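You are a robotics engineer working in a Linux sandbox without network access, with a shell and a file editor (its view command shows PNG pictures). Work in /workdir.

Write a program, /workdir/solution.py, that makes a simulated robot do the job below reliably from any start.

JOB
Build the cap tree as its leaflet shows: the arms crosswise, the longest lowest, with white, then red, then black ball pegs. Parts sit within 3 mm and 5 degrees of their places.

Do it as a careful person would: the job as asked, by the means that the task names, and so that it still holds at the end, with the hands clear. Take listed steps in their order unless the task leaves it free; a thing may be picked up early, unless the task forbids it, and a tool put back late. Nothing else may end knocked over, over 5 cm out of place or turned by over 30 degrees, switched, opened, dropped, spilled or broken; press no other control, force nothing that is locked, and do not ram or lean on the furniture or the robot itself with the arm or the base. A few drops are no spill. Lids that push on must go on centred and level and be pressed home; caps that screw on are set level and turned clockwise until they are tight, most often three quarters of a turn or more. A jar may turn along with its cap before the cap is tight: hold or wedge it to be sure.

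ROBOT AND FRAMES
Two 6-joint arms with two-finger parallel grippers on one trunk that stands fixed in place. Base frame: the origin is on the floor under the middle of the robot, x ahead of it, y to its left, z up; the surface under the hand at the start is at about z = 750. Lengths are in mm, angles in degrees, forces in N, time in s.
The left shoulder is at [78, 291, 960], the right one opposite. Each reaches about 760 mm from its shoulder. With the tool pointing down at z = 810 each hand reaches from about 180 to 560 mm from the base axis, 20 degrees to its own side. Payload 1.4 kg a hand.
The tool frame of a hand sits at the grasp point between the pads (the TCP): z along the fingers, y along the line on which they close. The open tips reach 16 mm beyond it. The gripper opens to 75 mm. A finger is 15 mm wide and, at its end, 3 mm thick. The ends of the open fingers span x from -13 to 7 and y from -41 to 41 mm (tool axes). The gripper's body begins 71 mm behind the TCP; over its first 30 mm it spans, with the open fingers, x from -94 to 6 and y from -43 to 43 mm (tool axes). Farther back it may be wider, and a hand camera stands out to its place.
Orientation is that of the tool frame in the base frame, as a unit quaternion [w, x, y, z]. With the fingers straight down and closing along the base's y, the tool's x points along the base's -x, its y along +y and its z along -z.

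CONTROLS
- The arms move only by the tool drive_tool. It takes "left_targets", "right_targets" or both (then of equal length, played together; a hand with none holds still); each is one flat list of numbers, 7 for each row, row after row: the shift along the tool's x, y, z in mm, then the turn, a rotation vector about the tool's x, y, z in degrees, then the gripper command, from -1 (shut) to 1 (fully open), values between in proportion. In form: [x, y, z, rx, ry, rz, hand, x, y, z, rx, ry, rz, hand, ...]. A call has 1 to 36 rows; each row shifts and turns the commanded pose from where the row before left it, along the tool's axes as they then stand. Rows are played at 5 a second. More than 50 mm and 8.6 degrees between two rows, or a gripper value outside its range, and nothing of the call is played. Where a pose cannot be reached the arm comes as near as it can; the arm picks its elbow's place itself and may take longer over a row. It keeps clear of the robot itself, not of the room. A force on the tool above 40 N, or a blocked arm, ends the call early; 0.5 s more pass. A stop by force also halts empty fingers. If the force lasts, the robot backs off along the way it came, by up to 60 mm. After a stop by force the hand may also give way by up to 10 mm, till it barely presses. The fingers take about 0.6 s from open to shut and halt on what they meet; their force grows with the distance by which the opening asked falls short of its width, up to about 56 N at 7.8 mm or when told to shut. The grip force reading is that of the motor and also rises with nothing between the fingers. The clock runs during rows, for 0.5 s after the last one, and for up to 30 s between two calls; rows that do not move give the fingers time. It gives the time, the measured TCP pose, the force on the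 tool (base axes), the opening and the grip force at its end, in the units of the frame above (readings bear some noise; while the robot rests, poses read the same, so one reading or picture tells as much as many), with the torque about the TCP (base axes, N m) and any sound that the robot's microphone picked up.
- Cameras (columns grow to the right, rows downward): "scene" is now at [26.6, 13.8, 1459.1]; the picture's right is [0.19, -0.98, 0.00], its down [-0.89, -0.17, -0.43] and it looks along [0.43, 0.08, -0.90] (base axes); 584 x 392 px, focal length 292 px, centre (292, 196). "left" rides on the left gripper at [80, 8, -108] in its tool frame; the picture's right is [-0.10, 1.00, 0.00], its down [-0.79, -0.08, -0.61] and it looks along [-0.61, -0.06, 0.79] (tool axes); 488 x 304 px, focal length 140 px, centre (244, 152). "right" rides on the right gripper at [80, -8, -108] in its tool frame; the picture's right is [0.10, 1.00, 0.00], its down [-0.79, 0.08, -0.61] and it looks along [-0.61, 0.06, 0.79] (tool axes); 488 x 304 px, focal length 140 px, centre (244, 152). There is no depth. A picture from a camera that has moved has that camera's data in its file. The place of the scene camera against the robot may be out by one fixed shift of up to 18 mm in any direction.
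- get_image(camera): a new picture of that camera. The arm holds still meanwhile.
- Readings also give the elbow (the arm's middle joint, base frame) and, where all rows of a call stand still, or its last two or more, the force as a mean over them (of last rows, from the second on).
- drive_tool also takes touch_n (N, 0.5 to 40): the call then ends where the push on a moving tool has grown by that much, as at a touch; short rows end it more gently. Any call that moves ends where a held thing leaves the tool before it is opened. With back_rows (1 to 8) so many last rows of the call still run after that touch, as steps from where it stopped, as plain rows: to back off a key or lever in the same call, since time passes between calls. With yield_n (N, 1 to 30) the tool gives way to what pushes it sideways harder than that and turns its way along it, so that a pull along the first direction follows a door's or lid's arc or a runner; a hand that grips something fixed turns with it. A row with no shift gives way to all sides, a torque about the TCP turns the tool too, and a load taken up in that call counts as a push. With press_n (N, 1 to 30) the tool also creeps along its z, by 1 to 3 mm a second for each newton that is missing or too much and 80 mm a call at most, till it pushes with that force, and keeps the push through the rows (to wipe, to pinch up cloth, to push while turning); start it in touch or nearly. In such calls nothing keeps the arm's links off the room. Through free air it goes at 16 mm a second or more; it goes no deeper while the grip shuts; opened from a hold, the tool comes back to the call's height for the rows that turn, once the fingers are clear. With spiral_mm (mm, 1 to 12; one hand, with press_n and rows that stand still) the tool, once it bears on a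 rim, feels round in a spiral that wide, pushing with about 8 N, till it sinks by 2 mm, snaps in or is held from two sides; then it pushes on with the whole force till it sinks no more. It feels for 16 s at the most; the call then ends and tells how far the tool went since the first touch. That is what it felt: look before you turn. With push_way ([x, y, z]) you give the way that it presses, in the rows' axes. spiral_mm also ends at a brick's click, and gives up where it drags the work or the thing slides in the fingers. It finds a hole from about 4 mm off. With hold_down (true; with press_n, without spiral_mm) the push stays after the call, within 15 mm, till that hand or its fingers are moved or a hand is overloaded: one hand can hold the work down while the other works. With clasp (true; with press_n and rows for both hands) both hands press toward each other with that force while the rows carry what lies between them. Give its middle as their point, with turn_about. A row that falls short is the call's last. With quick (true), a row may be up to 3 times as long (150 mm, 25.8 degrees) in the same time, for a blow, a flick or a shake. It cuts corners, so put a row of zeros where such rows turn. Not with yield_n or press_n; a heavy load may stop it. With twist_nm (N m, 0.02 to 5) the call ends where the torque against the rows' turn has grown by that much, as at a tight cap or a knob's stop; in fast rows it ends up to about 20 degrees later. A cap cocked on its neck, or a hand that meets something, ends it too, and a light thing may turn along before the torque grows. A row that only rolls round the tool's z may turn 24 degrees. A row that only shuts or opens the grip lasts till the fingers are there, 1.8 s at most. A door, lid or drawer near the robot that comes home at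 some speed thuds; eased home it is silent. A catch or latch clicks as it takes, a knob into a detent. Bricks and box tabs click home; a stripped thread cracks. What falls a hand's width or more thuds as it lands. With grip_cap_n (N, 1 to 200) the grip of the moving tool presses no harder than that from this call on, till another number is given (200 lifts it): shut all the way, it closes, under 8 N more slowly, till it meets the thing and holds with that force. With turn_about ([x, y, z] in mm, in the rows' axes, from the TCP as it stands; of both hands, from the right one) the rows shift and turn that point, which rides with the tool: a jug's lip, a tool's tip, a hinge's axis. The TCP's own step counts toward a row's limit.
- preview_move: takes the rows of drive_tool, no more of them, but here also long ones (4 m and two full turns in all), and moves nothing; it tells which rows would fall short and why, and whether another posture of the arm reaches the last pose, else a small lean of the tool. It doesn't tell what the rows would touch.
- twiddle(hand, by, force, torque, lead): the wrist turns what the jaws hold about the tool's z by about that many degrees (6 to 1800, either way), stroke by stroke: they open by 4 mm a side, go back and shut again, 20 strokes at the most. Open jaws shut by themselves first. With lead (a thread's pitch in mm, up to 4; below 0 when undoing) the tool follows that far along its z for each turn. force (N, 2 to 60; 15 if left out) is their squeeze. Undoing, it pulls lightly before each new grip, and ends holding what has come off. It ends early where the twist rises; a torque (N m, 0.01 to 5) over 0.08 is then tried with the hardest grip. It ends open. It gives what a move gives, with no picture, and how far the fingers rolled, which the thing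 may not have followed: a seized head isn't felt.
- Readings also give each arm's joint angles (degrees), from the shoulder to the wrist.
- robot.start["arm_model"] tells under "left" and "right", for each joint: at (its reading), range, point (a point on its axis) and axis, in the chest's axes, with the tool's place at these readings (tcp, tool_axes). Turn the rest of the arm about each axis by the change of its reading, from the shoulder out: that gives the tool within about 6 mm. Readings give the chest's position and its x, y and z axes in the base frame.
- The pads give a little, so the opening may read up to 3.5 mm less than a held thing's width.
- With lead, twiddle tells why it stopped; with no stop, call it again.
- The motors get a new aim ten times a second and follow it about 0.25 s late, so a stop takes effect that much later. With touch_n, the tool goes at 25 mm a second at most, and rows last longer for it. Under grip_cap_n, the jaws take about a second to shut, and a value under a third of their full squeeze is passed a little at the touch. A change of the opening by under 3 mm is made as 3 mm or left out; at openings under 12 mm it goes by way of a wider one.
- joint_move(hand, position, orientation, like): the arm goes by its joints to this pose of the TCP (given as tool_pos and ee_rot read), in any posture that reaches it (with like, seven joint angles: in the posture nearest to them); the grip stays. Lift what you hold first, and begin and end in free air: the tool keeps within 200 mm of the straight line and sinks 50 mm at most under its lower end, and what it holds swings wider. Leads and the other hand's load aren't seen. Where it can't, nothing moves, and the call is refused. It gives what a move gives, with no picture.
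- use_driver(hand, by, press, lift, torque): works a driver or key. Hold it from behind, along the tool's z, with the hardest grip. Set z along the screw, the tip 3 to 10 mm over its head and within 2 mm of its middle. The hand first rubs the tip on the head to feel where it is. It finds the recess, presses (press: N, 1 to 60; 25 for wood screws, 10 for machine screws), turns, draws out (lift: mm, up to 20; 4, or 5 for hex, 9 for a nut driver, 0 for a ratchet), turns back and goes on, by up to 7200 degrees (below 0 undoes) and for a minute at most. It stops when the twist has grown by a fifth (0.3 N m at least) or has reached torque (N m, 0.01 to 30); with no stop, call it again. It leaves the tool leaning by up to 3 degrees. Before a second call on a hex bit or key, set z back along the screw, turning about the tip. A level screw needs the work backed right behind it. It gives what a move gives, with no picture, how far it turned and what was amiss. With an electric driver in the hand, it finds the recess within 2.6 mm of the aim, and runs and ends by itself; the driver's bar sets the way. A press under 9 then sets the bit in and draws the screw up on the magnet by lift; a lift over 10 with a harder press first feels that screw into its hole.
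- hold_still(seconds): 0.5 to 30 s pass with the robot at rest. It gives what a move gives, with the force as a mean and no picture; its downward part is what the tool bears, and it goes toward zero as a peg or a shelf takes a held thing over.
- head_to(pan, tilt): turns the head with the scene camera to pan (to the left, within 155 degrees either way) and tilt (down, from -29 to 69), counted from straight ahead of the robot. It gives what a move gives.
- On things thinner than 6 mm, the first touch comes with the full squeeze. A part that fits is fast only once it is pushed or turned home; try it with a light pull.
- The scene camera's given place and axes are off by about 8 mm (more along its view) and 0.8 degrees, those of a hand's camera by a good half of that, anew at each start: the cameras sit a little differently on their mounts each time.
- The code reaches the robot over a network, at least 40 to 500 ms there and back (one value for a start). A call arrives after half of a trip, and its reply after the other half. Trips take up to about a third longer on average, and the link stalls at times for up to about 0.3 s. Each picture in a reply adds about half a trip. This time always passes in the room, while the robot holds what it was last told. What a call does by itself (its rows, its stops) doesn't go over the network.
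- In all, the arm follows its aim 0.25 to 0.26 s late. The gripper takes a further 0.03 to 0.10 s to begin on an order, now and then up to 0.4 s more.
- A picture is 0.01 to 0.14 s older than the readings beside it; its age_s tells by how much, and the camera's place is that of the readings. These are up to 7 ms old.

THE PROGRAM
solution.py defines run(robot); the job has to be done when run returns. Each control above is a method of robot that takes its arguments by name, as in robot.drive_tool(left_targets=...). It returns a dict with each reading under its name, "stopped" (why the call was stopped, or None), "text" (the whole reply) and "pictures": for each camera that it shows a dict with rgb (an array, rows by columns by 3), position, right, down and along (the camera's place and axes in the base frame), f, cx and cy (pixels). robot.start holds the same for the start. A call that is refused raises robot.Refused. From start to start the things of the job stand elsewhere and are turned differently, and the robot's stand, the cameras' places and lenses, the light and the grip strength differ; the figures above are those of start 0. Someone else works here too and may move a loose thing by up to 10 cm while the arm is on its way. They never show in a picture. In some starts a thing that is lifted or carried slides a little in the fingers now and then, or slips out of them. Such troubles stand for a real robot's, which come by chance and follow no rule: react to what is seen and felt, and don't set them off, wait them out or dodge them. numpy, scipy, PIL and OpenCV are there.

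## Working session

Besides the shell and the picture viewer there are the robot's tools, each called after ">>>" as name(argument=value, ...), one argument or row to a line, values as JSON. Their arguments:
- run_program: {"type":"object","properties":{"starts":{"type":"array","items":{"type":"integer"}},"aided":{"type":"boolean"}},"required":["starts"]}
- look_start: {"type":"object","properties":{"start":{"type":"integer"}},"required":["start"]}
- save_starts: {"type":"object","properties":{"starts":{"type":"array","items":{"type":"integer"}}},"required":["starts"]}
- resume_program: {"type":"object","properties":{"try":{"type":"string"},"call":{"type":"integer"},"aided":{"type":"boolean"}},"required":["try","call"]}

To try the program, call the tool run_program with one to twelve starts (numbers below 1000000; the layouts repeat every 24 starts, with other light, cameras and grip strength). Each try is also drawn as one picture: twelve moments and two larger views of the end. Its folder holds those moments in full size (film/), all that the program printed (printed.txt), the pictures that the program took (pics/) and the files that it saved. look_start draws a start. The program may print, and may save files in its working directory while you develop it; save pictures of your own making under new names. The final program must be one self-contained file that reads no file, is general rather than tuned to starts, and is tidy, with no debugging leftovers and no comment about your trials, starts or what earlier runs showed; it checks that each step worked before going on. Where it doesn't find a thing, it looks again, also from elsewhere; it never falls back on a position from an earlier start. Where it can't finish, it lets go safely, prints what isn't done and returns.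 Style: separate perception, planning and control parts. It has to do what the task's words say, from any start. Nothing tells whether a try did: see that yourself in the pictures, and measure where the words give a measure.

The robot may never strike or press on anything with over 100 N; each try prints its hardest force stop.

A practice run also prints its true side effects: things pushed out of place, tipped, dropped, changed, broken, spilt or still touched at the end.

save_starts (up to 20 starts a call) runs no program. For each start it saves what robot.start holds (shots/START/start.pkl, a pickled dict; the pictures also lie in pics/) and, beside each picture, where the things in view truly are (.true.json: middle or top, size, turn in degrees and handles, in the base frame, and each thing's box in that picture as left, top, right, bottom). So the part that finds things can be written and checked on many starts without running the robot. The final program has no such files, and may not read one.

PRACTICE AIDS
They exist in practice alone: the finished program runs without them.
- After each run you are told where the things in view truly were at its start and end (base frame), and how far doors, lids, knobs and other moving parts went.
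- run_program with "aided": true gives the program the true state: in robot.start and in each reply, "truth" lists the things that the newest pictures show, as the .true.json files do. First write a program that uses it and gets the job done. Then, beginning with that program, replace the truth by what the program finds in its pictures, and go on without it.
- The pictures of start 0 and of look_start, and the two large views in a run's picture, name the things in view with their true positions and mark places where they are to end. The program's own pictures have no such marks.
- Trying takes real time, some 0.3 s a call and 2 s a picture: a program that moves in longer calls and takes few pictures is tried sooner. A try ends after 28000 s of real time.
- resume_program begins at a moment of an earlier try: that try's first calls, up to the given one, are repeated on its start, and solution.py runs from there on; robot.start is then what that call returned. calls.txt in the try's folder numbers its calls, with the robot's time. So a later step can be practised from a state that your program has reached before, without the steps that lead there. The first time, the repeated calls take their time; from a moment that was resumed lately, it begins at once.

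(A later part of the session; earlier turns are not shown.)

```bash
cd /workdir && cat src/e_tracking.py src/f_search.py
```

```text
# =============================================================================
# Perception: following the known things from picture to picture
# =============================================================================

BOARD_POINTS = np.array(list(product(range(-165, 170, 15), range(-300, 305, 15), [8.5])), float)


def sight_noise(view, body):
    """What a fit can't be trusted on: a fraction of a pixel, and the range told from a small outline."""
    sight = body.centre - view.eye
    distance, radius = norm(sight), body.shape.radius
    pixel = distance / view.f
    range_noise = 0.25 * pixel * max(1.0, distance / radius)
    noise = spread(0.15 * pixel, np.degrees(0.25 * pixel / radius))
    noise[:3, :3] += np.outer(sight, sight) * (range_noise / distance) ** 2
    return noise


def colour_match(view, body, blockers):
    """The share of the body's visible surface that has its colour, and the size of that in pixels."""
    shape = body.shape
    points, normals = apply(body.T, shape.skin + 0.5 * shape.normals), shape.normals @ body.T[:3, :3].T
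    sight = view.eye - points
    facing = (normals * sight).sum(1) / norm(sight, axis=1)
    points = points[(facing > 0.4) & view.sees(points, list(blockers) + [body.solid])]
    if not len(points):
        return 0.0, 0.0
    uv, depth = view.project(points)
    return view.sample(uv, view.shares[body.colour]).mean(), ((6 * view.f / depth) ** 2).sum()


class Tracker:
    """Brings pictures into the belief."""

    def __init__(self, belief):
        self.belief, self.board_tone = belief, {}
        self.finger_fits = dict.fromkeys(SIDE, 0)

    @property
    def board(self):
        return self.belief.of_kind("board")[0]

    def frame(self, camera, picture):
        """The view of a new picture, with the robot masked out."""
        belief, view = self.belief, View(camera, picture)
        if camera in SIDE:
            belief.moved(camera, view.T @ inv(belief.mount[camera]))
            self._fit_fingers(view)
        else:
            belief.mount[camera] = view.T
        self._mask_robot(view)
        return view

    def absorb(self, view):
        """Learn from a view. Its `fits` then tell how each body in sight matched."""
        self._register(view)
        self._sort_colours(view)
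        order = sorted(self.belief.bodies, key=lambda b: -b.shape.radius)
        view.fits = {body: self.measure(view, body) for body in order if body.parent not in SIDE}
        view.anchor = inv(self.board.T) @ view.T
        return view

    def renew(self, views):
        """Bring earlier views in line with where the board is now believed to be."""
        for view in views:
            view.T = self.board.T @ view.anchor
        return views

    def rest_on_ground(self, body):
        """Take in that a body which stands about upright on the table or the board does so exactly."""
        base, board = body.T[:3, 3], self.board
        ground, level, deviations = None, TABLE_Z, (0.3, 0.03, 0.03)
        if body is not board:
            sole = body.shape.skin[body.shape.skin[:, 2] < 0.5]
            outside = board.distance(at_level(apply(body.T, sole)[:, :2], board.T[2, 3] + 4))
            on_board, off_board = (outside < 0).mean() > 0.6, outside.min() > 2
            in_rack = min(norm((apply(board.T, [*hole, 0]) - base)[:2]) for hole in RACK_HOLES) < 9
            ground, deviations = board, (0.3, 0.2, 0.2)
            level = board.T[2, 3] + 8 * on_board + 2 * (in_rack and body.kind == "peg")
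            if not (on_board or off_board) or abs(base[2] - level) > 6 or angle(body.axis, Z) > 12:
                return
            if body.kind == "peg":
                deviations = (0.3, 3, 3)
        H = self.belief.between(body, ground, base)[0][2:5]
        self.belief.settle(H, np.r_[level - base[2], rotvec(turn_onto(body.axis, Z))[:2]], deviations)

    def _aim(self, view):
        view.T = self.belief.frame(("camera", view.camera))

    def _mask_robot(self, view):
        self._aim(view)
        view.mask_shape(CHEST, 10)
        for hand in SIDE:
            T, places, axes = self.belief.arm(hand, self.belief.joints[hand])
            opening = self.belief.opening[hand]
            if hand == view.camera:
                for hull in gripper_hulls(opening):
                    view.paint(view.free, apply(T, hull), 0)
            else:
                spheres = gripper_spheres(opening)
                view.mask_spheres(apply(T, spheres[:, :3]), spheres[:, 3] + 6)
                view.mask_spheres(*link_spheres(places, axes))

    def _fit_fingers(self, view):
        """Find how the camera sits on its gripper, from the first pictures of the empty fingers."""
        belief, hand = self.belief, view.camera
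        if self.finger_fits[hand] >= 5 or belief.riders(hand) or belief.opening[hand] < 30:
            return
        self._aim(view)
        T = belief.frame(hand)
        H, S = belief.between(hand, ("camera", hand), T[:3, 3])
        ends = finger_edges(belief.opening[hand])
        fit = Fit([view], lambda _, motion: [apply(motion @ T, p) for p in ends], T[:3, 3], S + spread(1, 0.2))
        if fit.quality > 0.6:
            self.finger_fits[hand] += 1
            belief.learn(H, fit.information, fit.pull, spread((1, 1, 2.5), 1, T[:3, :3]))

    def _register(self, view):
        """Place the camera against all the things at rest, taken as one."""
        belief = self.belief
        self._aim(view)
        H, S = belief.between(self.board, ("camera", view.camera), view.eye)
        resting = [body.solid for body in belief.bodies if body.parent not in SIDE]
        carried = [body.solid for body in belief.bodies if body.parent in SIDE]
        fit = view.registration = fit_things([view], resting, view.eye, 1.5 * S + spread(1, 0.2), carried)
        if fit.size > 20 and fit.quality > 0.3:
            belief.learn(H, fit.information, fit.pull, spread(2, 0.4))
        self._aim(view)

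    def _sort_colours(self, view):
        points = apply(self.board.T, BOARD_POINTS)
        steep = view.eye[2] - points[:, 2] > 0.6 * norm(view.eye - points, axis=1)
        points = points[steep & view.sees(points, [body.solid for body in self.belief.bodies])]
        if len(points) > 150 or (len(points) and view.camera not in self.board_tone):
            self.board_tone[view.camera] = np.median(view.sample(view.project(points)[0], view.tones), 0)
        view.sort_colours(self.board_tone.get(view.camera, self.board_tone["scene"]))

    def match(self, view, body, slack=0.0):
        """Fit one body where it is expected, give or take `slack`."""
        belief = self.belief
        self._aim(view)
        H, S = belief.between(body, ("camera", view.camera), body.centre)
        others = [other.solid for other in belief.bodies if other is not body]
        fit = fit_things([view], [body.solid], body.centre, 2 * S + spread(0.7, 0.3) + slack, others)
        fit.sway, fit.strayed = H, fit.misfit(S + 3 * sight_noise(view, body)) > 4.5
        fit.colour, fit.pixels = colour_match(view, Body(body.name, fit.motion @ body.T), others)
        plain = fit.colour > 0.2 or body.kind == "board" or (fit.size > 9 and fit.quality > 0.7)
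        fit.found = fit.size > 5 and fit.quality > 0.4 and plain
        return fit

    def measure(self, view, body, fit=None):
        """Learn from a good match of one body. One that is far off is put down to the body having moved."""
        fit = fit or self.match(view, body)
        if fit.found:
            if fit.strayed and body.kind != "board":
                self.belief.loosen(body, np.outer(fit.twist, fit.twist) + np.diag(fit.twist ** 2) / 4)
            self.belief.learn(fit.sway, fit.information, fit.pull, sight_noise(view, body))
            self._aim(view)
        return fit

    def recapture(self, view, body, slack, tries=24):
        """Look for a body, with all that it bears, that may have moved by as much as `slack`.

        The belief changes only where another pose matches clearly better. Returns whether it did.
        """
        belief, pivot = self.belief, body.centre
        family = belief.family(body)
        others = [other.solid for other in belief.bodies if other not in family]
        near = 2 * belief.between(body, ("camera", view.camera), pivot)[1] + spread(0.7, 0.3)
        self._aim(view)

        def attempt(motion, prior):
            fit = fit_things([view], [(b.shape, motion @ b.T) for b in family], apply(motion, pivot), prior, others)
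            return fit.score, fit.quality, fit.motion @ motion

        here = attempt(np.eye(4), near)
        guesses = np.random.default_rng(0).multivariate_normal(np.zeros(6), slack, tries)
        guesses[0] = 0
        score, quality, motion = max((attempt(twist(d, pivot), near + slack / 8) for d in guesses), key=lambda a: a[0])
        colour = colour_match(view, Body(body.name, motion @ body.T), others)[0]
        moved = score > here[0] + 4 + 0.15 * abs(here[0]) and quality > 0.5 and colour > 0.3
        note("   recapture", body.name, "here %.1f %.2f" % here[:2], "best %.1f %.2f c%.2f" % (score, quality, colour), gap_between(body.T, motion @ body.T, pivot), moved)  #DBG
        if moved:
            belief.displace(body, motion @ body.T, slack / 30)
            self.measure(view, body)
        return moved

# =============================================================================
# Perception: finding things whose place is not known
# =============================================================================

TABLE_AREA = np.array([[100.0, -720], [860, 720]])
# For each kind: the radius of the blob that it makes, that blob's heights over the table, how far
# the part's middle may be from the blob (own axes), and the part's tilt when it lies.
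BLOBS = {"foot": (75, (33,), (8, 8, 0), 0), "arm": (17, (15,), (110, 0, 0), 0),
         "block": (19, (17, 30, 45, 60), (0, 0, 22), 90), "top": (22, (24, 36, 50, 64), (0, 0, 16), 82),
         "peg": (18, (19, 30, 42, 54), (0, 0, 0), 73)}


def area_grid(cell):
    return np.stack(np.meshgrid(*(np.arange(*ends, cell) for ends in TABLE_AREA.T), indexing="ij"), -1)


def find_board(view):
    """The board's pose: the warm-coloured rectangle on the table, its rack told by the edges."""
    cell, grid = 5.0, area_grid(5.0)
    warmth = view.tones[..., 1] - view.tones[..., 2]
    vote = np.float32(np.where(warmth - np.median(warmth) > 0.22, 1, -1) * view.free)
    vote = view.sample(view.project(at_level(grid, BOARD_Z))[0], vote)
    around = at_level(np.stack(np.mgrid[-80:81, -80:81], -1) * cell, 4)
    guesses = []
    for yaw in range(0, 180, 2):
        outside = SHAPES["board"].distance(around @ rot(yaw * Z))
        match = cv2.filter2D(vote, -1, np.float32(np.where(outside < 0, 1, -1.0 * (outside < 25))),
                             borderType=cv2.BORDER_CONSTANT)
        guesses.append((match.max(), yaw, *grid.reshape(-1, 2)[match.argmax()]))
    _, yaw, x, y = max(guesses)
    fits = []
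    for T in (pose(rot((yaw + half) * Z), [x, y, TABLE_Z]) for half in (0, 180)):
        fit = fit_things([view], [(SHAPES["board"], T)], T[:3, 3], spread((8, 8, 10), (1, 1, 2)))
        fits.append((fit.score, fit.quality, fit.motion @ T))
    _, quality, T = max(fits, key=lambda f: f[0])
    return T if quality > 0.4 else None


def rest_spread(body):
    """How unsure the pose of a newly found body is, about its centre."""
    if body.kind == "arm":
        return spread(4, (4, 1, 1), body.T[:3, :3])
    if angle(body.axis, Z) > 25:
        return spread(3, 9)
    return spread(3, (1, 1, 15))


class Search:
    """Looks for parts in several views at once, wherever the known bodies do not explain the pixels."""

    def __init__(self, views, known):
        self.views, self.known, self.rng = views, list(known), np.random.default_rng(0)
        parts = [body for body in known if body.kind != "board"]
        self.open = [np.float32(view.free * (view.depth_map(parts, 2) == 0)) for view in views]

    def candidates(self, name, near=None):
        """The likeliest places of such a part as bodies, each with a `merit` between 0 and 1."""
        model = Body(name, np.eye(4))
        self.maps = [np.dstack([view.shares[model.colour] * part, part]) for view, part in zip(self.views, self.open)]
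        seeds = list(islice(self._seeds(model, near), 12)) if near is None else list(islice(self._seeds(model, near), 2)) * 3
        found, best = [], 0.0
        for seed in seeds:
            merit, T = self._grow(model, seed, 0.7 * best)
            found.append((merit, T))
            best = max(best, merit)
        return [self._polish(Body(name, T), merit) for merit, T in found if merit > max(0.25, 0.7 * best)]

    def _contrast(self, inner, outer, clear, radius):
        """Mean over the views of how much more the inner points show the colour than those around.

        `outer(view)` gives the points around, `clear(view, points)` which of them count.
        """
        total, weight = 0.0, 0.3
        for view, colour in zip(self.views, self.maps):
            uv, depth = view.project(inner)
            inside = view.sample(uv, colour).mean(1) * (depth.min(1) > 20)[:, None]
            around = outer(view)
            counts = clear(view, around)[..., None]
            beside = (view.sample(view.project(around)[0], colour) * counts).sum(1)
            trust = inside[:, 1] * np.sqrt(np.minimum(radius * view.f / np.maximum(depth[:, 0], 20) / 8, 2))
            total += trust * (inside[:, 0] / (inside[:, 1] + 1e-3) - beside[:, 0] / (beside[:, 1] + 1e-3))
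            weight += trust
        return total / weight

    def _seeds(self, model, near):
        """Places where the views agree on a blob of the part's colour, the clearest first."""
        radius, heights = BLOBS[model.kind][:2]
        xy = area_grid(10.0).reshape(-1, 2)
        if near is not None:
            xy = xy[norm(xy - near[:2], axis=1) < 45]
        centres = np.vstack([at_level(xy, TABLE_Z + height) for height in heights])

        def halo(view):
            spokes = np.cross((centres - view.eye)[:, None], ring(8) @ view.T[:3, :3].T)
            return centres[:, None] + 1.6 * radius * spokes / (norm(spokes, axis=2, keepdims=True) + 1e-6)

        merit = self._contrast(centres[:, None] + 0.5 * radius * ring(5), halo,
                               lambda view, points: np.ones(points.shape[:2]), radius)
        while merit.max(initial=0) > 0.15:
            seed = centres[merit.argmax()]
            merit[norm(centres[:, :2] - seed[:2], axis=1) < 2.2 * radius] = 0
            yield seed

    def _rate(self, model, T):
        """How well the part at each of the poses covers a blob of its colour."""
        shape = model.shape
        some = np.linspace(0, len(shape.skin) - 1, 70).astype(int)
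        shell = (shape.skin + 7 * shape.normals)[some]

        def off_the_outline(view, _):
            eyes = np.repeat(((view.eye - T[:, :3, 3])[:, None] @ T[:, :3, :3])[:, 0], len(shell), 0)
            far = 2 * np.tile(shell, (len(T), 1)) - eyes
            return ~shape.blocks(far, eyes, -2).reshape(len(T), -1)

        merit = self._contrast(place_points(T, (shape.skin - 1.5 * shape.normals)[some]),
                               lambda view: place_points(T, shell), off_the_outline, BLOBS[model.kind][0])
        corners = place_points(T, np.vstack(shape.hulls))
        lowest = corners[np.arange(len(T)), corners[..., 2].argmin(1)]
        height = lowest[:, 2] - TABLE_Z
        afloat = np.min([height] + [body.distance(lowest) for body in self.known], 0)
        leaning = (T[:, 2, 2] < 0.98) & (np.abs(T[:, 2, 2] - np.cos(np.radians(BLOBS[model.kind][3]))) > 0.17)
        return merit - np.maximum(-2 - height, 0) / 40 - np.clip(afloat - 2, 0, 20) / 80 - 0.05 * leaning

    def _grow(self, model, seed, hopeless):
        """The best pose near a seed and its merit, by breeding guesses."""
        rng, n, middle = self.rng, 240, model.shape.centre
        _, _, core, lying = BLOBS[model.kind]
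        rise = np.array([1, 1, len(self.views) > 1])
        R = (spin(2, rng.random(n) * 360) @ spin(1, rng.choice([0, 1, 1, 0.7], n) * lying)
             @ spin(2, rng.choice([0, 0, 30, 60], n)* (lying > 0)))
        centres = seed + (R @ (rng.uniform(-1, 1, (n, 3)) * core)[..., None])[..., 0] + rng.normal(size=(n, 3)) * 3 * rise
        if not lying:
            centres[:, 2] = BOARD_Z + middle[2]
        merit = self._rate(model, poses(R, centres - R @ middle))
        for scale in (1.0, 0.8, 0.6, 0.45, 0.3, 0.2):
            parents = np.argsort(-merit)[:10]
            if scale < 1 and merit.max() < hopeless * (1 - scale / 3):
                break
            k = np.repeat(parents, 9)
            tilted = R[k, 2, 2] < 0.99
            turn = rng.normal(size=(len(k), 3)) * scale * 700 / model.shape.radius * np.c_[tilted, tilted, 1 + 0 * k] / 1.5
            half_turn = spin(2, 180.0 * (tilted & (rng.random(len(k)) < 0.1)))
            step = (R[k] @ (rng.normal(size=(len(k), 3)) * (4 + np.array(core) / 4) * scale)[..., None])[..., 0]
            R = np.vstack([R[parents], half_turn @ Rotation.from_rotvec(turn, degrees=True).as_matrix() @ R[k]])
            centres = np.vstack([centres[parents], centres[k] + step * rise])
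            merit = np.r_[merit[parents], self._rate(model, poses(R, centres - R @ middle)[len(parents):])]
        return merit.max(), poses(R, centres - R @ middle)[merit.argmax()]

    def _polish(self, body, colour_merit):
        """Fit a candidate to the edges; one with a square section from several turns."""
        blockers, fits = [other.solid for other in self.known], []
        for turn in (0, 22, 45, 67) if body.kind in ("foot", "block", "top") else (0,):
            T = body.T @ pose(rot(turn * Z))
            fit = fit_things(self.views, [(body.shape, T)], body.centre, rest_spread(body), blockers)
            fits.append((fit.score, fit.quality, fit.motion @ T))
        score, quality, T = max(fits, key=lambda f: f[0])
        body = Body(body.name, T)
        body.merit, body.score = (colour_merit + quality) / 2, score * colour_merit
        body.detail = (colour_merit, quality, score)  #DBG
        return body


def overlap(a, b):
    return b.kind != "board" and (b.distance(apply(a.T, a.shape.skin - 6 * a.shape.normals)) < 0).mean() > 0.08


def rank_parts(views, known, names, near=None):
    """Candidates for the named parts, no two in one place, the clearest first."""
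    search, kept = Search(views, known), []
    candidates = [body for name in sorted(set(names)) for body in search.candidates(name, near)]
    for body in sorted(candidates, key=lambda b: -b.score):
        if not any(overlap(body, other) for other in kept + search.known):
            kept.append(body)
    kept.sort(key=lambda b: -b.merit)
    note("   cands", *["%s(%d,%d,%d t%d) %.2f %.2f %d;" % (c.name, *c.centre, angle(c.axis, Z), *c.detail) for c in kept])  #DBG
    return kept


def find_parts(views, known, names, least=0.4):
    """Bodies for as many of the named parts as the views show."""
    names, found = list(names), []
    while names:
        candidates, before = rank_parts(views, known + found, names), len(found)
        for body in candidates:
            if body.merit > max(least, candidates[0].merit - 0.15) and body.name in names:
                names.remove(body.name)
                found.append(body)
        if len(found) == before:
            break
    return found


class Clutter:
    """What else stands on the table: all that no view shows to be empty, grown from the table upward."""

    CELL, LAYERS = 8.0, 36

    def __init__(self):
        grid = area_grid(self.CELL)
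        heights = TABLE_Z + self.CELL * (np.arange(self.LAYERS) + 0.5)
        self.cells = np.float32(np.stack([at_level(grid, z) for z in heights], 2))
        self.empty, self.seen = np.zeros((2,) + self.cells.shape[:3], bool)
        self.field = np.full(self.empty.shape, 200.0)

    def carve(self, views, bodies):
        board = next(body for body in bodies if body.kind == "board")
        for view in views:
            on_board = view.depth_map([board], 5) > 0
            bare = cv2.medianBlur(np.uint8(view.shares["table"] + on_board * (view.shares["board"] + 0.2) > 0.5), 5)
            known = view.depth_map([body for body in bodies if body is not board], 5)
            bare = cv2.erode(bare | (known > 0), np.ones((3, 3), np.uint8))
            uv, depth = view.project(self.cells)
            inside = (depth > 40) & (uv > 0).all(-1) & (uv < view.free.shape[::-1]).all(-1)
            column, row = uv[inside].astype(int).T
            shown = (view.free[row, column] > 0) & ((known[row, column] == 0) | (depth[inside] < known[row, column]))
            self.seen[inside] |= shown
            self.empty[inside] |= shown & (bare[row, column] > 0)
        solid = self.seen & ~self.empty
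        solid[..., 0] &= self.cells[:, :, 0, 0] > apply(board.T, board.shape.hulls[0])[:, 0].min()
        solid[..., 0] = cv2.morphologyEx(np.uint8(solid[..., 0]), cv2.MORPH_OPEN, np.ones((2, 2), np.uint8))
        for k in range(1, self.LAYERS):
            solid[..., k] &= solid[..., k - 1] | np.pad(solid[:-1, :, k - 1], ((1, 0), (0, 0)))
        if solid.any():
            self.field = self.CELL * np.where(solid, 0.5 - distance_transform_edt(solid), distance_transform_edt(~solid) - 0.5)

    def distance(self, points):
        index = (points - self.cells[0, 0, 0]) / self.CELL
        inside = np.clip(index, 0, np.array(self.field.shape) - 1)
        return map_coordinates(self.field, np.moveaxis(inside, -1, 0), order=1) + self.CELL * norm(index - inside, axis=-1)
```

```bash
cd /workdir && cat src/g_room.py src/h_plans.py
```

```text
# =============================================================================
# Planning: free room and paths through it
# =============================================================================

JOINT_REACH = np.array([8.0, 8, 7, 4, 3.5, 3])
FAR = 60.0
PARKED = {hand: inverse(hand, pose(tool_axes(-20 * side, 20), [250, 440 * side, 1000])) for hand, side in SIDE.items()}


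def other(hand):
    return "right" if hand == "left" else "left"


class Space:
    """Distances to the nearest obstacle, on a grid over the table."""

    CELL, CORNER = 7.0, np.array([-20.0, -700, TABLE_Z])

    def __init__(self):
        self.cells = np.moveaxis(np.indices((124, 201, 66), np.float32), 0, -1) * self.CELL + np.float32(self.CORNER)
        self.fixed = self.trunk = np.float32(TRUNK.distance(self.cells) - 4)
        self.patches = {}

    def set_clutter(self, clutter):
        """Clutter is mapped generously, so some way into it still counts as a near miss."""
        distance = clutter.distance(self.cells) + 3
        self.fixed = np.minimum(self.trunk, np.float32(np.maximum(distance, distance / 3 + 4)))

    def field(self, bodies):
        field = self.fixed.copy()
        if len(self.patches) > 60:
            self.patches.clear()
        for body in bodies:
            key = body.name, body.T.round(1).tobytes()
            if key not in self.patches:
                corners = (apply(body.T, np.vstack(body.shape.hulls)) - self.CORNER) / self.CELL
                region = tuple(slice(max(int(a) - 12, 0), max(int(b) + 14, 0)) for a, b in zip(corners.min(0), corners.max(0)))
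                self.patches[key] = region, np.float32(body.distance(self.cells[region]) - 1)
            region, distance = self.patches[key]
            field[region] = np.minimum(field[region], distance)
        return field


class Room:
    """The room as one hand finds it: among these bodies, with an opening and perhaps a load.

    The other arm is taken to be at the joint angles `beside`, or else parked.
    """

    def __init__(self, belief, space, bodies, hand, opening, load=None, beside=None):
        self.belief, self.hand, self.load = belief, hand, load
        self.board = next(body for body in bodies if body.kind == "board")
        self.field = space.field([body for body in bodies if body is not self.board])
        spheres = gripper_spheres(opening)
        self.points, self.radii = spheres[:, :3], spheres[:, 3] + np.clip(-spheres[:, 2] / 14, 0, 6)
        self.neighbour, self.bulk = self._bulk(*belief.arm(other(hand), PARKED[other(hand)] if beside is None else beside))

    @staticmethod
    def _bulk(T, places, axes):
        """A few large spheres that hold a whole arm."""
        centres, radii = link_spheres(places, axes)
        hand = np.array([[-44, 0, -110], [-25, 0, -35], [70, 0, -118]]) @ np.swapaxes(T[..., :3, :3], -1, -2)
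        return np.concatenate([centres, hand + T[..., None, :3, 3]], -2), np.r_[radii, 70, 62, 40] + 4

    def distance(self, points):
        """How far points are from all but the table and the board."""
        index = np.moveaxis((points - Space.CORNER) / Space.CELL, -1, 0)
        return map_coordinates(self.field, index, order=1, mode="nearest")

    def gaps(self, points, radii):
        """Room around spheres. The flat ground may come closer, and overlaps count fourfold."""
        solid, ground = self.distance(points) - radii, points[..., 2] - TABLE_Z - radii
        low = ground < 50
        ground[low] = np.minimum(ground[low], self.board.distance(points[low]) - np.broadcast_to(radii, low.shape)[low])
        return np.minimum(np.minimum(solid, 3 * solid), np.minimum(ground + 6, 4 * ground))

    def clearance(self, q):
        """The least room (mm) around arm, gripper and load, for each row of joint angles."""
        T, places, axes = self.belief.arm(self.hand, q)
        centres, radii = link_spheres(places, axes)
        bulk, sizes = self._bulk(T, places, axes)
        parts = [self.gaps(place_points(T, self.points), self.radii), self.gaps(centres[:, :7], radii[:7] + 4),
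                 (norm(bulk[:, :, None] - self.neighbour, axis=-1) - self.bulk).min(2) - sizes]
        if self.load:
            shape, held = self.load
            links = (centres - T[:, None, :3, 3]) @ T[:, :3, :3]
            skin = place_points(T @ held, shape.skin[::2])
            parts += [shape.distance(apply(inv(held), links)) - radii + 15, self.gaps(skin, 3),
                      (norm(skin[:, ::4, None] - self.neighbour, axis=-1) - self.bulk).min(2)]
        return np.where(joint_margin(q) > 1, np.min([part.min(1) for part in parts], 0), -FAR)

    def route(self, start, goal, want=22.0):
        """Joint angles along a free way between two postures, or None."""
        ends = np.array([start, goal])
        at_ends = np.minimum(self.clearance(ends) - 2, want)

        def need(q):
            away = norm((q[:, None] - ends) * JOINT_REACH, axis=-1)
            return np.minimum((at_ends + np.maximum(away - 10, 0) / 10).min(1), want)

        def stretch(a, b):
            return np.linspace(a, b, int(norm((b - a) * JOINT_REACH) / 14) + 2)

        def is_free(a, b):
            q = stretch(a, b)
            return all((self.clearance(part) >= need(part)).all() for part in (q[::5], q))

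        if is_free(start, goal):
            return stretch(start, goal)
        nodes = self._waypoints(ends)
        nodes = np.vstack([ends, nodes[self.clearance(nodes) >= need(nodes)]])
        cost, free = norm((nodes[:, None] - nodes) * JOINT_REACH, axis=-1) ** 1.2 + 30, set()
        for _ in range(700):
            before = dijkstra(cost, indices=0, return_predecessors=True)[1]
            if before[1] < 0:
                break
            way = [1]
            while way[-1]:
                way.append(before[way[-1]])
            for a, b in zip(way, way[1:]):
                if (a, b) not in free and not is_free(nodes[a], nodes[b]):
                    cost[a, b] = cost[b, a] = 0
                    break
                free.add((a, b))
            else:
                return np.vstack([stretch(nodes[b], nodes[a]) for a, b in zip(way, way[1:])][::-1])
        return None

    def _waypoints(self, ends):
        """Postures up and back from both ends, and scattered between them."""
        rng, backed = np.random.default_rng(0), []
        for T in self.belief.arm(self.hand, ends)[0]:
            inward = unit((SHOULDER[self.hand] - T[:3, 3]) * [1, 1, 0])
            backed += [shifted(T, up * Z + back * way) for up in (0, 50, 110, 190) for back in (0, 60, 140)
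                       for way in (-T[:3, 2], inward)]
        backed = np.unique(np.vstack([ends, self.belief.joints_for(self.hand, np.array(backed))]), axis=0)
        backed = backed[joint_margin(backed) > 2]
        a, b = backed[rng.integers(len(backed), size=(2, 160))]
        mixed = a + rng.random((160, 1)) * (b - a) + rng.normal(size=(160, 6)) * 14 + [0, -10, 0, 0, 0, 0]
        return np.vstack([backed, mixed])

    def vantage(self, point, distance, slope, start, avoid=()):
        """Postures from which the hand's camera looks down at the point by about `slope`, best first.

        Views from the directions of the `avoid` places are shunned.
        """
        R = np.array([tool_axes(heading, tilt) @ rot(lean * X) for heading in range(0, 360, 15)
                      for tilt in (-25, -10, 5, 20, 35, 50, 65) for lean in (-25, 0, 25)])
        sight = R @ unit(np.array([-0.25, 0, 1]))
        eyes = point - distance * sight
        q = self.belief.joints_for(self.hand, poses(R, eyes - R @ CAMERA_PLACE))
        good = np.flatnonzero((joint_margin(q) > 6) & (sight[:, 2] < -0.3))
        q, sight = q[good], sight[good]
        if not len(q):
            return q
        beam = point - np.arange(50, distance, 15.0)[:, None] * sight[:, None]
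        cost = norm((q - start) * JOINT_REACH, axis=1) / 400 + 2 * (self.gaps(beam, 8).min(1) < 0)
        cost += ((np.degrees(np.arcsin(-sight[:, 2])) - slope) / 20) ** 2
        for eye in avoid:
            cost += 3 * np.maximum(sight @ unit(point - eye) - 0.6, 0) ** 2 / 0.16
        q = q[np.argsort(cost)[:120]]
        return q[self.clearance(q) > 20]


# =============================================================================
# Planning: the tree, and how each part gets to its place
# =============================================================================

LEVELS = [("long arm", "white peg", "block"), ("medium arm", "red peg", "block"), ("short arm", "black peg", "top")]
PART_NAMES = ["foot"] + [name for arm, peg, cap in LEVELS for name in (arm, cap, peg, peg)]
# For each kind: its width in the grip, the turns about its axis that leave it the same, how deep
# it goes into its seat, and the tool's tilt against it that shows the hand's camera both.
WIDTH = {"arm": TIMBER, "block": TIMBER, "top": 47.4, "peg": 37.4}
SYMMETRY = {"arm": 2, "block": 4, "top": 4, "peg": 24}
DEPTH = {"arm": TENON_LENGTH, "block": TENON_LENGTH - ARM_THICK, "top": TENON_LENGTH - ARM_THICK, "peg": PIN_LENGTH}
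BEST_TILT = {"arm": 20, "block": 33, "top": 33, "peg": 28}
JAW_ROOM, STANDOFF, LIFT, HOVER = 18.0, 55.0, 25.0, 14.0
DETOUR_COST, HOPELESS = 3.0, 40.0


def turns(count):
    return poses(spin(2, np.arange(count) * 360 / count), 0)


def retreat(R):
    """The direction in which the open hand comes and goes, for tool orientations (..., 3, 3)."""
    way = Z - 2 * R[..., 2]
    return way / norm(way, axis=-1, keepdims=True)


class Grips:
    """Tool poses in a part's frame. `hold` is the cost of each as a hold, `seat` its cost for seating the part."""

    def __init__(self, kind, G, hold, opening):
        self.poses, self.hold, self.opening = G, hold, opening
        askew = np.degrees(np.arccos(np.clip(G[:, 2, :3] @ tool_axes(0, BEST_TILT[kind])[2], -1, 1)))
        crooked = (kind == "block") & (np.abs(G[:, :2, 1]).max(1) < np.cos(np.radians(7)))
        self.seat = (askew / 25) ** 2 + HOPELESS * crooked

    @classmethod
    def sift(cls, name, grips, opening):
        """Those of the (pose, cost) grips in which only the pads touch the part."""
        body = Body(name, np.eye(4))
        G, hold = np.array([grip for grip, _ in grips]), np.array([cost for _, cost in grips])
        spheres = gripper_spheres(opening - JAW_ROOM)
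        room = body.shape.distance(place_points(G, spheres[:, :3])) - spheres[:, 3]
        fits = (room.min(1) > -1) & (room[:, spheres[:, 2] < -60].min(1) > 6)
        return cls(body.kind, G[fits], hold[fits], opening)


def present_grip(body, opening):
    """The grip in which a body is held."""
    return Grips(body.kind, inv(body.local)[None], np.zeros(1), opening)


def plain_grips(name):
    """Grips with the jaws square to a part's faces, or across its ball."""
    kind, grips = name.split()[-1], []
    if kind == "arm":
        for tilt, x, height in product(range(-20, 51, 5), (0, -25, 25, -50, 50), (2.5, 5)):
            R = tool_axes(0, tilt)
            tip = min((R @ [edge, 0, FINGER[0, 0]])[2] for edge in (FINGER_BACK, FINGER[0, 2]))
            grips.append((pose(R, [x, 0, height - tip]), (x / 30) ** 2 + (height - 2.5) / 2))
    else:
        heights = {"block": (50, 38), "top": (52,), "peg": (42,)}[kind]
        leans = {"block": (0,), "top": (0, -20, 20), "peg": (0, -15, 15, -30, 30)}[kind]
        for heading, tilt, lean, z, back in product(range(0, 90, 15 if kind == "top" else 90), range(-60, 111, 10),
                                                    leans, heights, (0, 5)):
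            R = tool_axes(heading, tilt) @ rot(lean * X)
            grips.append((pose(R, z * Z + R @ [1.5, 0, -back]), back / 10 + (heights[0] - z) / 40 + (lean / 40) ** 2))
    return Grips.sift(name, grips, WIDTH[kind] + JAW_ROOM)


def rough_block_grips():
    """Grips a little askew, for fetching a block that no plain grip reaches."""
    grips = []
    for roll, lean, tilt, z, back in product((0, -10, 10, -20, 20), (0, -12, 12, -24, 24), range(-130, 131, 10),
                                             (26, 40, 56), (2, 8)):
        if abs(roll) + abs(lean) < 35 and abs(tilt) >= 50:
            R = rot(roll * Z) @ rot(lean * X) @ tool_axes(0, tilt)
            grips.append((pose(R, z * Z + R @ [1.5, 0, -back]), (roll / 16) ** 2 + (lean / 18) ** 2 + back / 16))
    return Grips.sift("block", grips, TIMBER + JAW_ROOM + 12)


GRIPS = {name: plain_grips(name) for name in PART_NAMES[1:]}
ROUGH_GRIPS = {"block": rough_block_grips()}


class Place:
    """Where a part can be set: at pose `local` on a support, `depth` mm deep, or on the ground.

    A place of the tree has the foot as its support, and may be borne by the part at another place.
    """

    def __init__(self, name, support, local, depth=0.0, bearer=None):
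        self.name, self.support, self.local, self.depth = name, support, local, depth
        self.bearer, self.part = bearer, None

    @property
    def T(self):
        return self.support.T @ self.local

    @property
    def base(self):
        """The body that takes the part."""
        return self.bearer.part if self.bearer else self.support

    @property
    def seat(self):
        """The place as its bearer truly stands, turned toward the plan's heading as far as the play allows."""
        if not self.bearer:
            return self.T
        off = self.bearer.offset(self.bearer.part, self.bearer.T)
        return twist(off, self.bearer.T[:3, 3]) @ self.T @ pose(rot(-np.clip(off[5], -1.5, 1.5) * Z))

    def offset(self, body, T):
        """The twist from this place's pose T to the body, for the nearest of the body's equal poses."""
        gaps = [gap_between(turned, body.T, T[:3, 3]) for turned in T @ turns(SYMMETRY[body.kind])]
        gap = min(gaps, key=lambda g: norm(g[3:]))
        if body.kind == "peg":
            gap[3:] = rotvec(turn_onto(T[:3, 2], body.axis))
        return gap


def tree_places(foot, heading):
    """The tree's places in the leaflet's order."""
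    places, post = [], None

    def add(name, local, bearer):
        places.append(Place(name, foot, local, DEPTH[name.split()[-1]], bearer))
        return places[-1]

    for level, (arm, peg, cap) in enumerate(LEVELS):
        T = pose(rot((heading + 90 * level) * Z), (90 + 86 * level) * Z)
        crossbar = add(arm, T, post)
        post = add(cap, T @ pose(p=ARM_THICK * Z), post)
        for end in (1, -1):
            add(peg, T @ pose(p=[end * (ARM_LENGTH[arm] / 2 - HOLE_INSET), 0, ARM_THICK - PIN_LENGTH]), crossbar)
    return places


class Move:
    """One hand takes the body at `grip` and sets it at `place`, turned there by `turn` (own frame)."""

    def __init__(self, cost, body=None, hand=None, grip=None, opening=None, place=None, turn=None):
        self.cost, self.body, self.hand, self.grip, self.opening = cost, body, hand, grip, opening
        self.place, self.turn = place, turn


class Planner:
    """Chooses hands and grips for one body, among the other bodies as they stand."""

    def __init__(self, belief, space, bodies, body, grips=None):
        self.belief, self.body, self.others = belief, body, [b for b in bodies if b is not body]
        self.grips, self.turns = grips or GRIPS[body.name], turns(SYMMETRY[body.kind])
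        self.rooms = {hand: Room(belief, space, self.others, hand, self.grips.opening) for hand in SIDE}
        rough = not grips and ROUGH_GRIPS.get(body.name)
        self.rough = rough and Planner(belief, space, bodies, body, rough)

    def access(self, hand, T, rise, wanted):
        """Cost (grip, turn) of having the hand on the body at pose T, for the `wanted` grips.

        It counts the joints' margin and the room around the hand: there, backed off, and risen.
        """
        cost = np.full((len(self.grips.poses), len(self.turns)), np.inf)
        at = (T @ self.turns)[None] @ self.grips.poses[wanted, None]
        stations = np.repeat(at[:, :, None], 3, 2)
        stations[:, :, 1, :3, 3] += STANDOFF * retreat(at[..., :3, :3]) * (0.6 if T[2, 3] > 840 else 1)
        stations[:, :, 2, 2, 3] += rise
        q = self.belief.joints_for(hand, stations)
        margin = joint_margin(q).min(-1)
        some = np.where(margin > (1.2 if self.body.parent in SIDE else 3), (np.maximum(22 - margin, 0) / 12) ** 2, np.inf)
        reached = np.isfinite(some)
        if reached.any():
            clear = self.rooms[hand].clearance(q[reached].reshape(-1, 6)).reshape(-1, 3)
            some[reached] += (np.maximum(9 - clear.min(1), 0) / 4) ** 2 + np.clip(25 - clear[:, 1], 0, 25) / 30
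        cost[wanted] = some
        return cost

    def take(self, hand, T=None, wanted=slice(None)):
        if T is None and self.body.parent in SIDE:
            return np.where((np.arange(len(self.turns)) == 0) & (hand == self.body.parent), 0, np.inf)[None]
        return self.access(hand, self.body.T if T is None else T, LIFT, wanted)

    def put(self, hand, place, wanted=slice(None)):
        """Like `take`, for setting the body down; with the grips' own costs."""
        own = self.grips.hold + self.grips.seat * (place.depth > 0)
        skin = apply(place.T, self.body.shape.skin)
        loose = [b for b in self.others if b.parent is None and b.kind not in ("board", "foot")]
        if any(norm(b.centre - place.T[:3, 3]) < 250 and b.distance(skin).min() < 3 for b in loose):
            own = own + HOPELESS
        return self.access(hand, place.T, place.depth + HOVER, wanted) + own[:, None]

    def _join(self, hand, take, put, place):
        """The cheapest move for these costs at both ends."""
        total = take.min(1) + put.min(1)
        j = total.argmin()
        first, last = self.turns[take[j].argmin()], self.turns[put[j].argmin()]
        return Move(total[j], self.body, hand, first @ self.grips.poses[j], self.grips.opening, place, last @ inv(first))

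    def direct(self, place):
        """The cheapest way to bring the body to the place in one grip."""
        takes = {hand: self.take(hand) for hand in SIDE}
        return cheapest(self._join(hand, take, self.put(hand, place, take.min(1) < HOPELESS), place) for hand, take in takes.items())

    def stops(self):
        """Free places where the body can wait: holes of the rack, then spots on the board and the table."""
        body, room, rng = self.body, self.rooms["left"], np.random.default_rng(0)
        board, lying = room.board, BLOBS[body.kind][3]
        if body.kind == "peg":
            holes = [Place(body.name, board, pose(p=[x, y, 10]), PIN_LENGTH) for x, y in RACK_HOLES]
            yield from (hole for hole in holes if room.distance(apply(hole.T, [body.shape.centre]))[0] > 32)
        for _ in range(1500):
            R = rot(rng.integers(24) * 15 * Z) @ rot(lying * (body.kind == "peg" or rng.random() < 0.3) * Y)
            shadow = (body.shape.skin - body.shape.centre) @ R.T + [rng.uniform(-140, 120), rng.uniform(-480, 400), 0]
            inside = board.shape.distance(at_level(shadow[:, :2], 4.0))
            on_rack = (board.shape.distance(at_level(shadow[:, :2], 22.0)) < 13).any()
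            if not on_rack and (inside.max() < -3 or inside.min() > 10) and shadow[:, 0].min() > -165:
                middle = (shadow - body.shape.skin @ R.T)[0, :2]
                height = 8 * (inside.max() < 0) - (np.vstack(body.shape.hulls) @ R.T)[:, 2].min()
                place = Place(body.name, board, pose(R, [*middle, height]))
                if room.distance(apply(place.T, body.shape.skin)).min() > (24 if inside.max() < 0 else 50):
                    yield place

    def detour(self, place, limit, later=None):
        """The best move to a stop from which the body can reach the place, there as planner `later` finds it."""
        later, best = later or self, Move(limit)
        takes, puts = ({hand: f(hand) for hand in SIDE} for f in (self.take, lambda hand: later.put(hand, place)))
        least = min(take.min() for take in takes.values()), min(put.min() for put in puts.values())
        for stop in islice(self.stops(), 40 if self.body.kind == "peg" else 160):
            spare = min(best.cost - DETOUR_COST - sum(least), 5)
            if spare < 0.7:
                break
            second = min((later.take(hand, stop.T, put.min(1) < least[1] + spare).min(1) + put.min(1)).min() for hand, put in puts.items())
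            if second < least[1] + spare:
                first = cheapest(self._join(hand, take, self.put(hand, stop, take.min(1) < least[0] + spare), stop)
                                 for hand, take in takes.items())
                first.cost += DETOUR_COST + second + 0.5 * (stop.depth == 0)
                best = cheapest([best, first])
        return best

    def fetch(self, place, limit, later=None):
        """Like `detour`, with rough grips if the plain ones do badly."""
        move = self.detour(place, limit, later)
        if move.cost > DETOUR_COST + 6 and self.rough:
            move = cheapest([move, self.rough.detour(place, min(limit, move.cost), later or self)])
        return move

    def bring(self, place):
        """The next move toward the place: all the way, or to a stop if that gives a better grip."""
        direct = self.direct(place)
        return cheapest([direct, self.fetch(place, direct.cost - 1)])


def cheapest(moves):
    return min([move for move in moves if move.body and move.cost < HOPELESS], key=lambda move: move.cost, default=Move(HOPELESS))


class Rehearsal:
    """The rest of the build thought through: which part goes where, and which must be fetched early."""

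    def __init__(self, belief, space, places):
        self.belief, self.space, self.places = belief, space, [place for place in places if not place.part]
        self.parts, self.early, self.costs = {}, [], {}
        for name in sorted({place.name for place in self.places}, key=lambda name: (name != "block", name)):
            self._assign(name)
        for place in self.places:
            if self.costs[place] > DETOUR_COST + 3 and self.early:
                self.costs[place] = min(self.costs[place], self._rate(self.parts[place], place)[0])
        self.cost = sum(self.costs.values())

    def planner(self, body, place):
        """A planner for the body among the things as they will stand when the place's turn has come."""
        done = self.places[:self.places.index(place)]
        later = {p.name for p in self.places if p not in done and p is not place}
        gone = [self.parts.get(p) for p in done] + self.early
        bodies = [b for b in self.belief.bodies if b not in gone and (b.parent or b.name in later or b.kind in ("board", "foot"))]
        ghosts = [Body(p.name, p.T) for p in done]
        for ghost in ghosts:
            ghost.parent = place.support
        return Planner(self.belief, self.space, bodies + ghosts, body)

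    def _rate(self, body, place):
        """The cost of bringing the body to the place in its turn, and whether to fetch it early for that."""
        then = self.planner(body, place)
        takes, puts = [then.take(hand) for hand in SIDE], [then.put(hand, place) for hand in SIDE]
        by_stop = DETOUR_COST + 1 + np.min(puts)
        cost = min(HOPELESS, by_stop + np.min(takes), *((take.min(1) + put.min(1)).min() for take, put in zip(takes, puts)))
        if cost > by_stop + 1.5:
            now = Planner(self.belief, self.space, [b for b in self.belief.bodies if b not in self.early], body)
            take = min(now.take(hand).min() for hand in SIDE)
            if take > 6 and now.rough:
                take = min(take, 2 + min(now.rough.take(hand).min() for hand in SIDE))
            early = by_stop + 1 + take
            if early < cost:
                return early, True
        return cost, False

    def _assign(self, name):
        places = [place for place in self.places if place.name == name]
        parts = [body for body in self.belief.of_kind(name) if body.parent is None]
        rated = {(body, place): self._rate(body, place) for body in parts for place in places}
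        pairs = min((list(zip(order, places)) for order in permutations(parts)), key=lambda pairs: sum(rated[p][0] for p in pairs))
        for body, place in pairs:
            self.parts[place], self.costs[place] = body, rated[body, place][0]
            self.early += [body] * rated[body, place][1]
```

```bash
cd /workdir && cat src/j_arms.py src/k_rig.py src/l_scout.py
```

```text
# =============================================================================
# Control: the arms
# =============================================================================


class Trouble(Exception):
    """A step did not go as planned."""


class Arm:
    """Moves one hand. Poses given to it are where the tool is truly to be."""

    def __init__(self, robot, belief, hand):
        self.robot, self.belief, self.hand = robot, belief, hand
        self.aim, self.grip, self.reply = tool_reading(robot.start, hand), 1.0, robot.start

    @property
    def tool(self):
        return self.belief.frame(self.hand)

    @property
    def reading(self):
        return forward(self.hand, self.belief.joints[self.hand])[0]

    @property
    def force(self):
        return np.array(self.reply[f"{self.hand}_ft_force"], float)

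    @property
    def opening(self):
        return self.belief.opening[self.hand]

    def play(self, aims, still=0, **options):
        """Send the commanded pose through the aims, a row each. Returns why it stopped, if it did."""
        aims = list(aims) + [aims[-1] if len(aims) else self.aim] * still
        for first in range(0, len(aims), 36):
            rows = []
            for aim in aims[first:first + 36]:
                step, self.aim = inv(self.aim) @ aim, aim
                rows += [*step[:3, 3], *rotvec(step[:3, :3]), self.grip]
            self.reply = self.robot.drive_tool(**{f"{self.hand}_targets": [float(x) for x in rows]}, **options)
            self.belief.read(self.reply)
            short = next((key for key in self.reply if "out of reach" in key), None)
            note("play", self.hand, len(rows) // 7, options, "lag", gap_between(self.reading, self.aim, self.reading[:3, 3]), "F", self.force, "gap", self.opening, self.reply["stopped"], short)  #DBG
            if self.reply["stopped"] or short or options.get("press_n"):
                self.aim = self.reading
                return self.reply["stopped"] or short
        return None

    def follow(self, path, pace=32.0):
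        """Go along a path of joint angles, at most `pace` mm a row, easing in and out."""
        tools = forward(self.hand, path)[0]
        steps = [max(norm(b[:3, 3] - a[:3, 3]) / pace, norm(rotvec(a[:3, :3].T @ b[:3, :3])) / (pace / 5.5))
                 for a, b in zip(tools, tools[1:])]
        along = np.r_[0, np.cumsum(steps)]
        t = np.linspace(0, 1, int(1.25 * along[-1]) + 3)[1:]
        marks = along[-1] * (t - 0.25 * np.sin(2 * np.pi * t) / (2 * np.pi))
        q = np.stack([np.interp(marks, along, path[:, k]) for k in range(6)], -1)
        stopped = self.play(forward(self.hand, q)[0])
        if stopped:
            raise Trouble(f"the {self.hand} arm was stopped on its way ({stopped})")

    def slide(self, T, pace=10.0, **options):
        """Go straight to a pose nearby, by the difference to where the tool is now."""
        q = self.belief.joints_for(self.hand, T)
        if joint_margin(q) < 0.5:
            raise Trouble(f"the {self.hand} hand does not reach that far")
        step = gap_between(self.reading, forward(self.hand, q)[0], self.reading[:3, 3])
        n = int(max(norm(step[:3]) / pace, norm(step[3:]) / (pace / 4))) + 1
        return self.play([twist(step * k / n, self.aim[:3, 3]) @ self.aim for k in range(1, n + 1)], **options)

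    def settle(self, T, within=0.5, tries=3):
        """Go to a pose nearby and correct for the joints' friction."""
        for _ in range(tries):
            if self.slide(T):
                raise Trouble(f"the {self.hand} hand met something")
            off = gap_between(self.tool, T, T[:3, 3])
            if norm(off[:3]) < within and norm(off[3:]) < within:
                break

    def set_opening(self, opening, **options):
        self.grip = float(np.clip(2 * opening / FULL_OPENING - 1, -1, 1))
        self.play([], still=3, **options)


class Rig:
    """The robot together with what is believed: it takes pictures and moves the hands through free room."""

    def __init__(self, robot):
        self.robot, self.belief, self.space = robot, Belief(robot.start), Space()
        self.tracker, self.misses = Tracker(self.belief), Counter()
        self.arms = {hand: Arm(robot, self.belief, hand) for hand in SIDE}

    def picture(self, camera):
        reply = self.robot.get_image(camera=camera)
        self.truth = truth_of(reply)  #DBG
        return self.tracker.frame(camera, reply["pictures"][camera])

    def look(self, camera):
        """A new view, learned from. `misses` counts how often in a row a body in plain sight was not there."""
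        view = self.tracker.absorb(self.picture(camera))
        for body, fit in view.fits.items():
            self.misses[body] = 0 if fit.found else self.misses[body] + (fit.pixels > 120 and fit.colour < 0.15 and fit.quality < 0.5)
        debug_view(self, view)  #DBG
        return view

    def lost(self):
        return [body for body in self.belief.bodies if self.misses[body] >= 2 and body.kind != "board"]

    def held(self, hand):
        return next(iter(self.belief.riders(hand)), None)

    def planner(self, body, grips=None):
        return Planner(self.belief, self.space, self.belief.bodies, body, grips)

    def room(self, hand):
        belief, load = self.belief, self.held(hand)
        return Room(belief, self.space, [body for body in belief.bodies if body is not load], hand, belief.opening[hand],
                    load and (load.shape, load.local), belief.joints[other(hand)])

    def travel(self, hand, goal):
        """Go to these joint angles; the other hand makes way first."""
        self.park(other(hand))
        self._go(hand, goal)

    def park(self, hand):
        if np.abs(self.belief.joints[hand] - PARKED[hand]).max() > 4:
            self._go(hand, PARKED[hand])

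    def _go(self, hand, goal):
        start = self.belief.joints[hand]
        path = self.room(hand).route(start, goal) if self.belief.bodies else np.linspace(start, goal, 20)
        if path is None:
            raise Trouble(f"no free way for the {hand} arm")
        self.arms[hand].follow(path, 26.0 if self.held(hand) else 38.0)

    def view_of(self, point, distance, slope, avoid=(), hands=None):
        """A view of the point from a hand's camera, not from near the `avoid` views; None if there is none."""
        for hand in hands or sorted(SIDE, key=lambda hand: norm(point - SHOULDER[hand])):
            self.park(other(hand))
            room, start = self.room(hand), self.belief.joints[hand]
            for goal in room.vantage(point, distance, slope, start, [view.eye for view in avoid])[:4]:
                path = room.route(start, goal)
                if path is not None:
                    self.arms[hand].follow(path, 38.0)
                    return self.look(hand)
        return None


# =============================================================================
# Control: looking for the parts
# =============================================================================

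HEAD_POSES = [(0, 60), (0, 50), (15, 66), (-15, 66)]
# Points of the board's frame that each hand looks at on its tour.
TOURS = {"left": [(0, 90, 0), (30, 250, 0)], "right": [(-30, -130, 0), (50, -300, 0)]}
# Distance and slope of the camera's sight.
TOUR_VIEW, CLOSE_VIEW = (350.0, 78.0), (215.0, 52.0)


class Scout:
    """Finds the things, and finds them again when they have been moved."""

    def __init__(self, rig):
        self.rig, self.belief, self.tracker = rig, rig.belief, rig.tracker
        self.views, self.surveys, self.rng = [], 0, np.random.default_rng(0)

    def missing(self):
        return list((Counter(PART_NAMES) - Counter(body.name for body in self.belief.bodies)).elements())

    def survey(self):
        """Look over the table with all cameras: drop what is gone, find what is missing, map the rest."""
        rig, scatter = self.rig, 45.0 * min(self.surveys, 2)
        self.surveys += 1
        self.views = [self._overview()]
        self._drop_gone()
        for body in self._find([name for name in self.missing() if name == "foot" or name in ARM_LENGTH]):
            if body.merit > 0.6:
                self._take_in(body)
        self._map_clutter()
        for hand, points in TOURS.items():
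            for point in apply(self.tracker.board.T, points) + at_level(self.rng.uniform(-1, 1, (2, 2)) * scatter, 0):
                self.views += filter(None, [rig.view_of(point, *TOUR_VIEW, hands=[hand])])
        self._drop_gone()
        self._complete()

    def _overview(self):
        """A view from the head, with the hands out of the way."""
        rig = self.rig
        for hand in SIDE:
            rig.park(hand)
        if self.belief.bodies:
            return rig.look("scene")
        for pan, tilt in HEAD_POSES:
            rig.robot.head_to(pan=pan, tilt=tilt)
            view = rig.picture("scene")
            T = find_board(view)
            if T is not None:
                self.belief.add(Body("board", T), spread(6, 1), ("camera", "scene"))
                self.tracker.rest_on_ground(self.tracker.board)
                return self.tracker.absorb(view)
        raise Trouble("the board was not found")

    def _find(self, names, ruled_out=()):
        return find_parts(self.tracker.renew(self.views), self.belief.bodies + list(ruled_out), names)

    def _take_in(self, body, views=()):
        self.belief.add(body, rest_spread(body), self.tracker.board)
        self.tracker.rest_on_ground(body)
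        debug_body(self.rig, "take in %.2f" % body.merit, body)  #DBG

    def _drop_gone(self):
        """Forget the bodies that most views show not to be there any more."""
        for body in self.belief.bodies[1:]:
            fits = [view.fits[body] for view in self.views if body in view.fits and view.fits[body].pixels > 60]
            if body in self.belief.bodies and fits and np.mean([fit.colour * fit.found for fit in fits]) < 0.12:
                note("gone", body.name, body.centre)  #DBG
                if not (self.belief.riders(body) and self._find_tree(body)):
                    for member in self.belief.family(body)[::-1]:
                        self.belief.forget(member)
        self.rig.misses.clear()

    def _find_tree(self, foot):
        """Find the foot again, with all that it bears."""
        family = self.belief.family(foot)
        views, others = self.tracker.renew(self.views), [body for body in self.belief.bodies if body not in family]
        fits = []
        for guess, yaw in product(rank_parts(views, others, [foot.name])[:2], range(-90, 90, 6)):
            motion = twist(np.r_[guess.centre - foot.centre, 0, 0, yaw], foot.centre)
            fit = fit_things(views, [(body.shape, motion @ body.T) for body in family], guess.centre,
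                             spread((4, 4, 1), (0.3, 0.3, 4)), [body.solid for body in others])
            fits.append((fit.score, fit.quality, fit.motion @ motion @ foot.T))
        _, quality, T = max(fits, key=lambda fit: fit[0], default=(0, 0, None))
        if quality > 0.45:
            self.belief.displace(foot, T, spread((3, 3, 0.5), (0.2, 0.2, 2)))
            for view in views:
                view.fits = {body: fit for body, fit in view.fits.items() if body not in family}
        return quality > 0.45

    def _map_clutter(self):
        clutter = Clutter()
        clutter.carve(self.tracker.renew(self.views), self.belief.bodies)
        self.rig.space.set_clutter(clutter)
        self.clutter = clutter  #DBG

    def _complete(self):
        """Take in the parts that are plain to see, and inspect the doubtful candidates."""
        ruled_out = []
        for _ in range(5):
            found = self._find(self.missing(), ruled_out)
            doubtful = [b for b in found if b.merit < 0.62 or angle(b.axis, Z) > 12 or b.colour == "black"]
            for body in found:
                if body not in doubtful:
                    self._take_in(body)
            self._map_clutter()
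            ruled_out += [body for body in doubtful if not self.inspect(body.centre, body.colour)]
            if not found or not self.missing():
                break
        self._map_clutter()

    def inspect(self, point, colour):
        """Look closely at a spot from two sides, and take in the missing part of this colour that lies there."""
        close = []
        for _ in range(2):
            close += filter(None, [self.rig.view_of(point, *CLOSE_VIEW, avoid=close)])
        views = self.tracker.renew(close if len(close) > 1 else close + self.views)
        self.views += close
        names = [name for name in self.missing() if Body(name, np.eye(4)).colour == colour]
        best = rank_parts(views, self.belief.bodies, names, point)[:1]
        if best and best[0].merit > 0.52:
            self._take_in(best[0])
            return True
        return False
```

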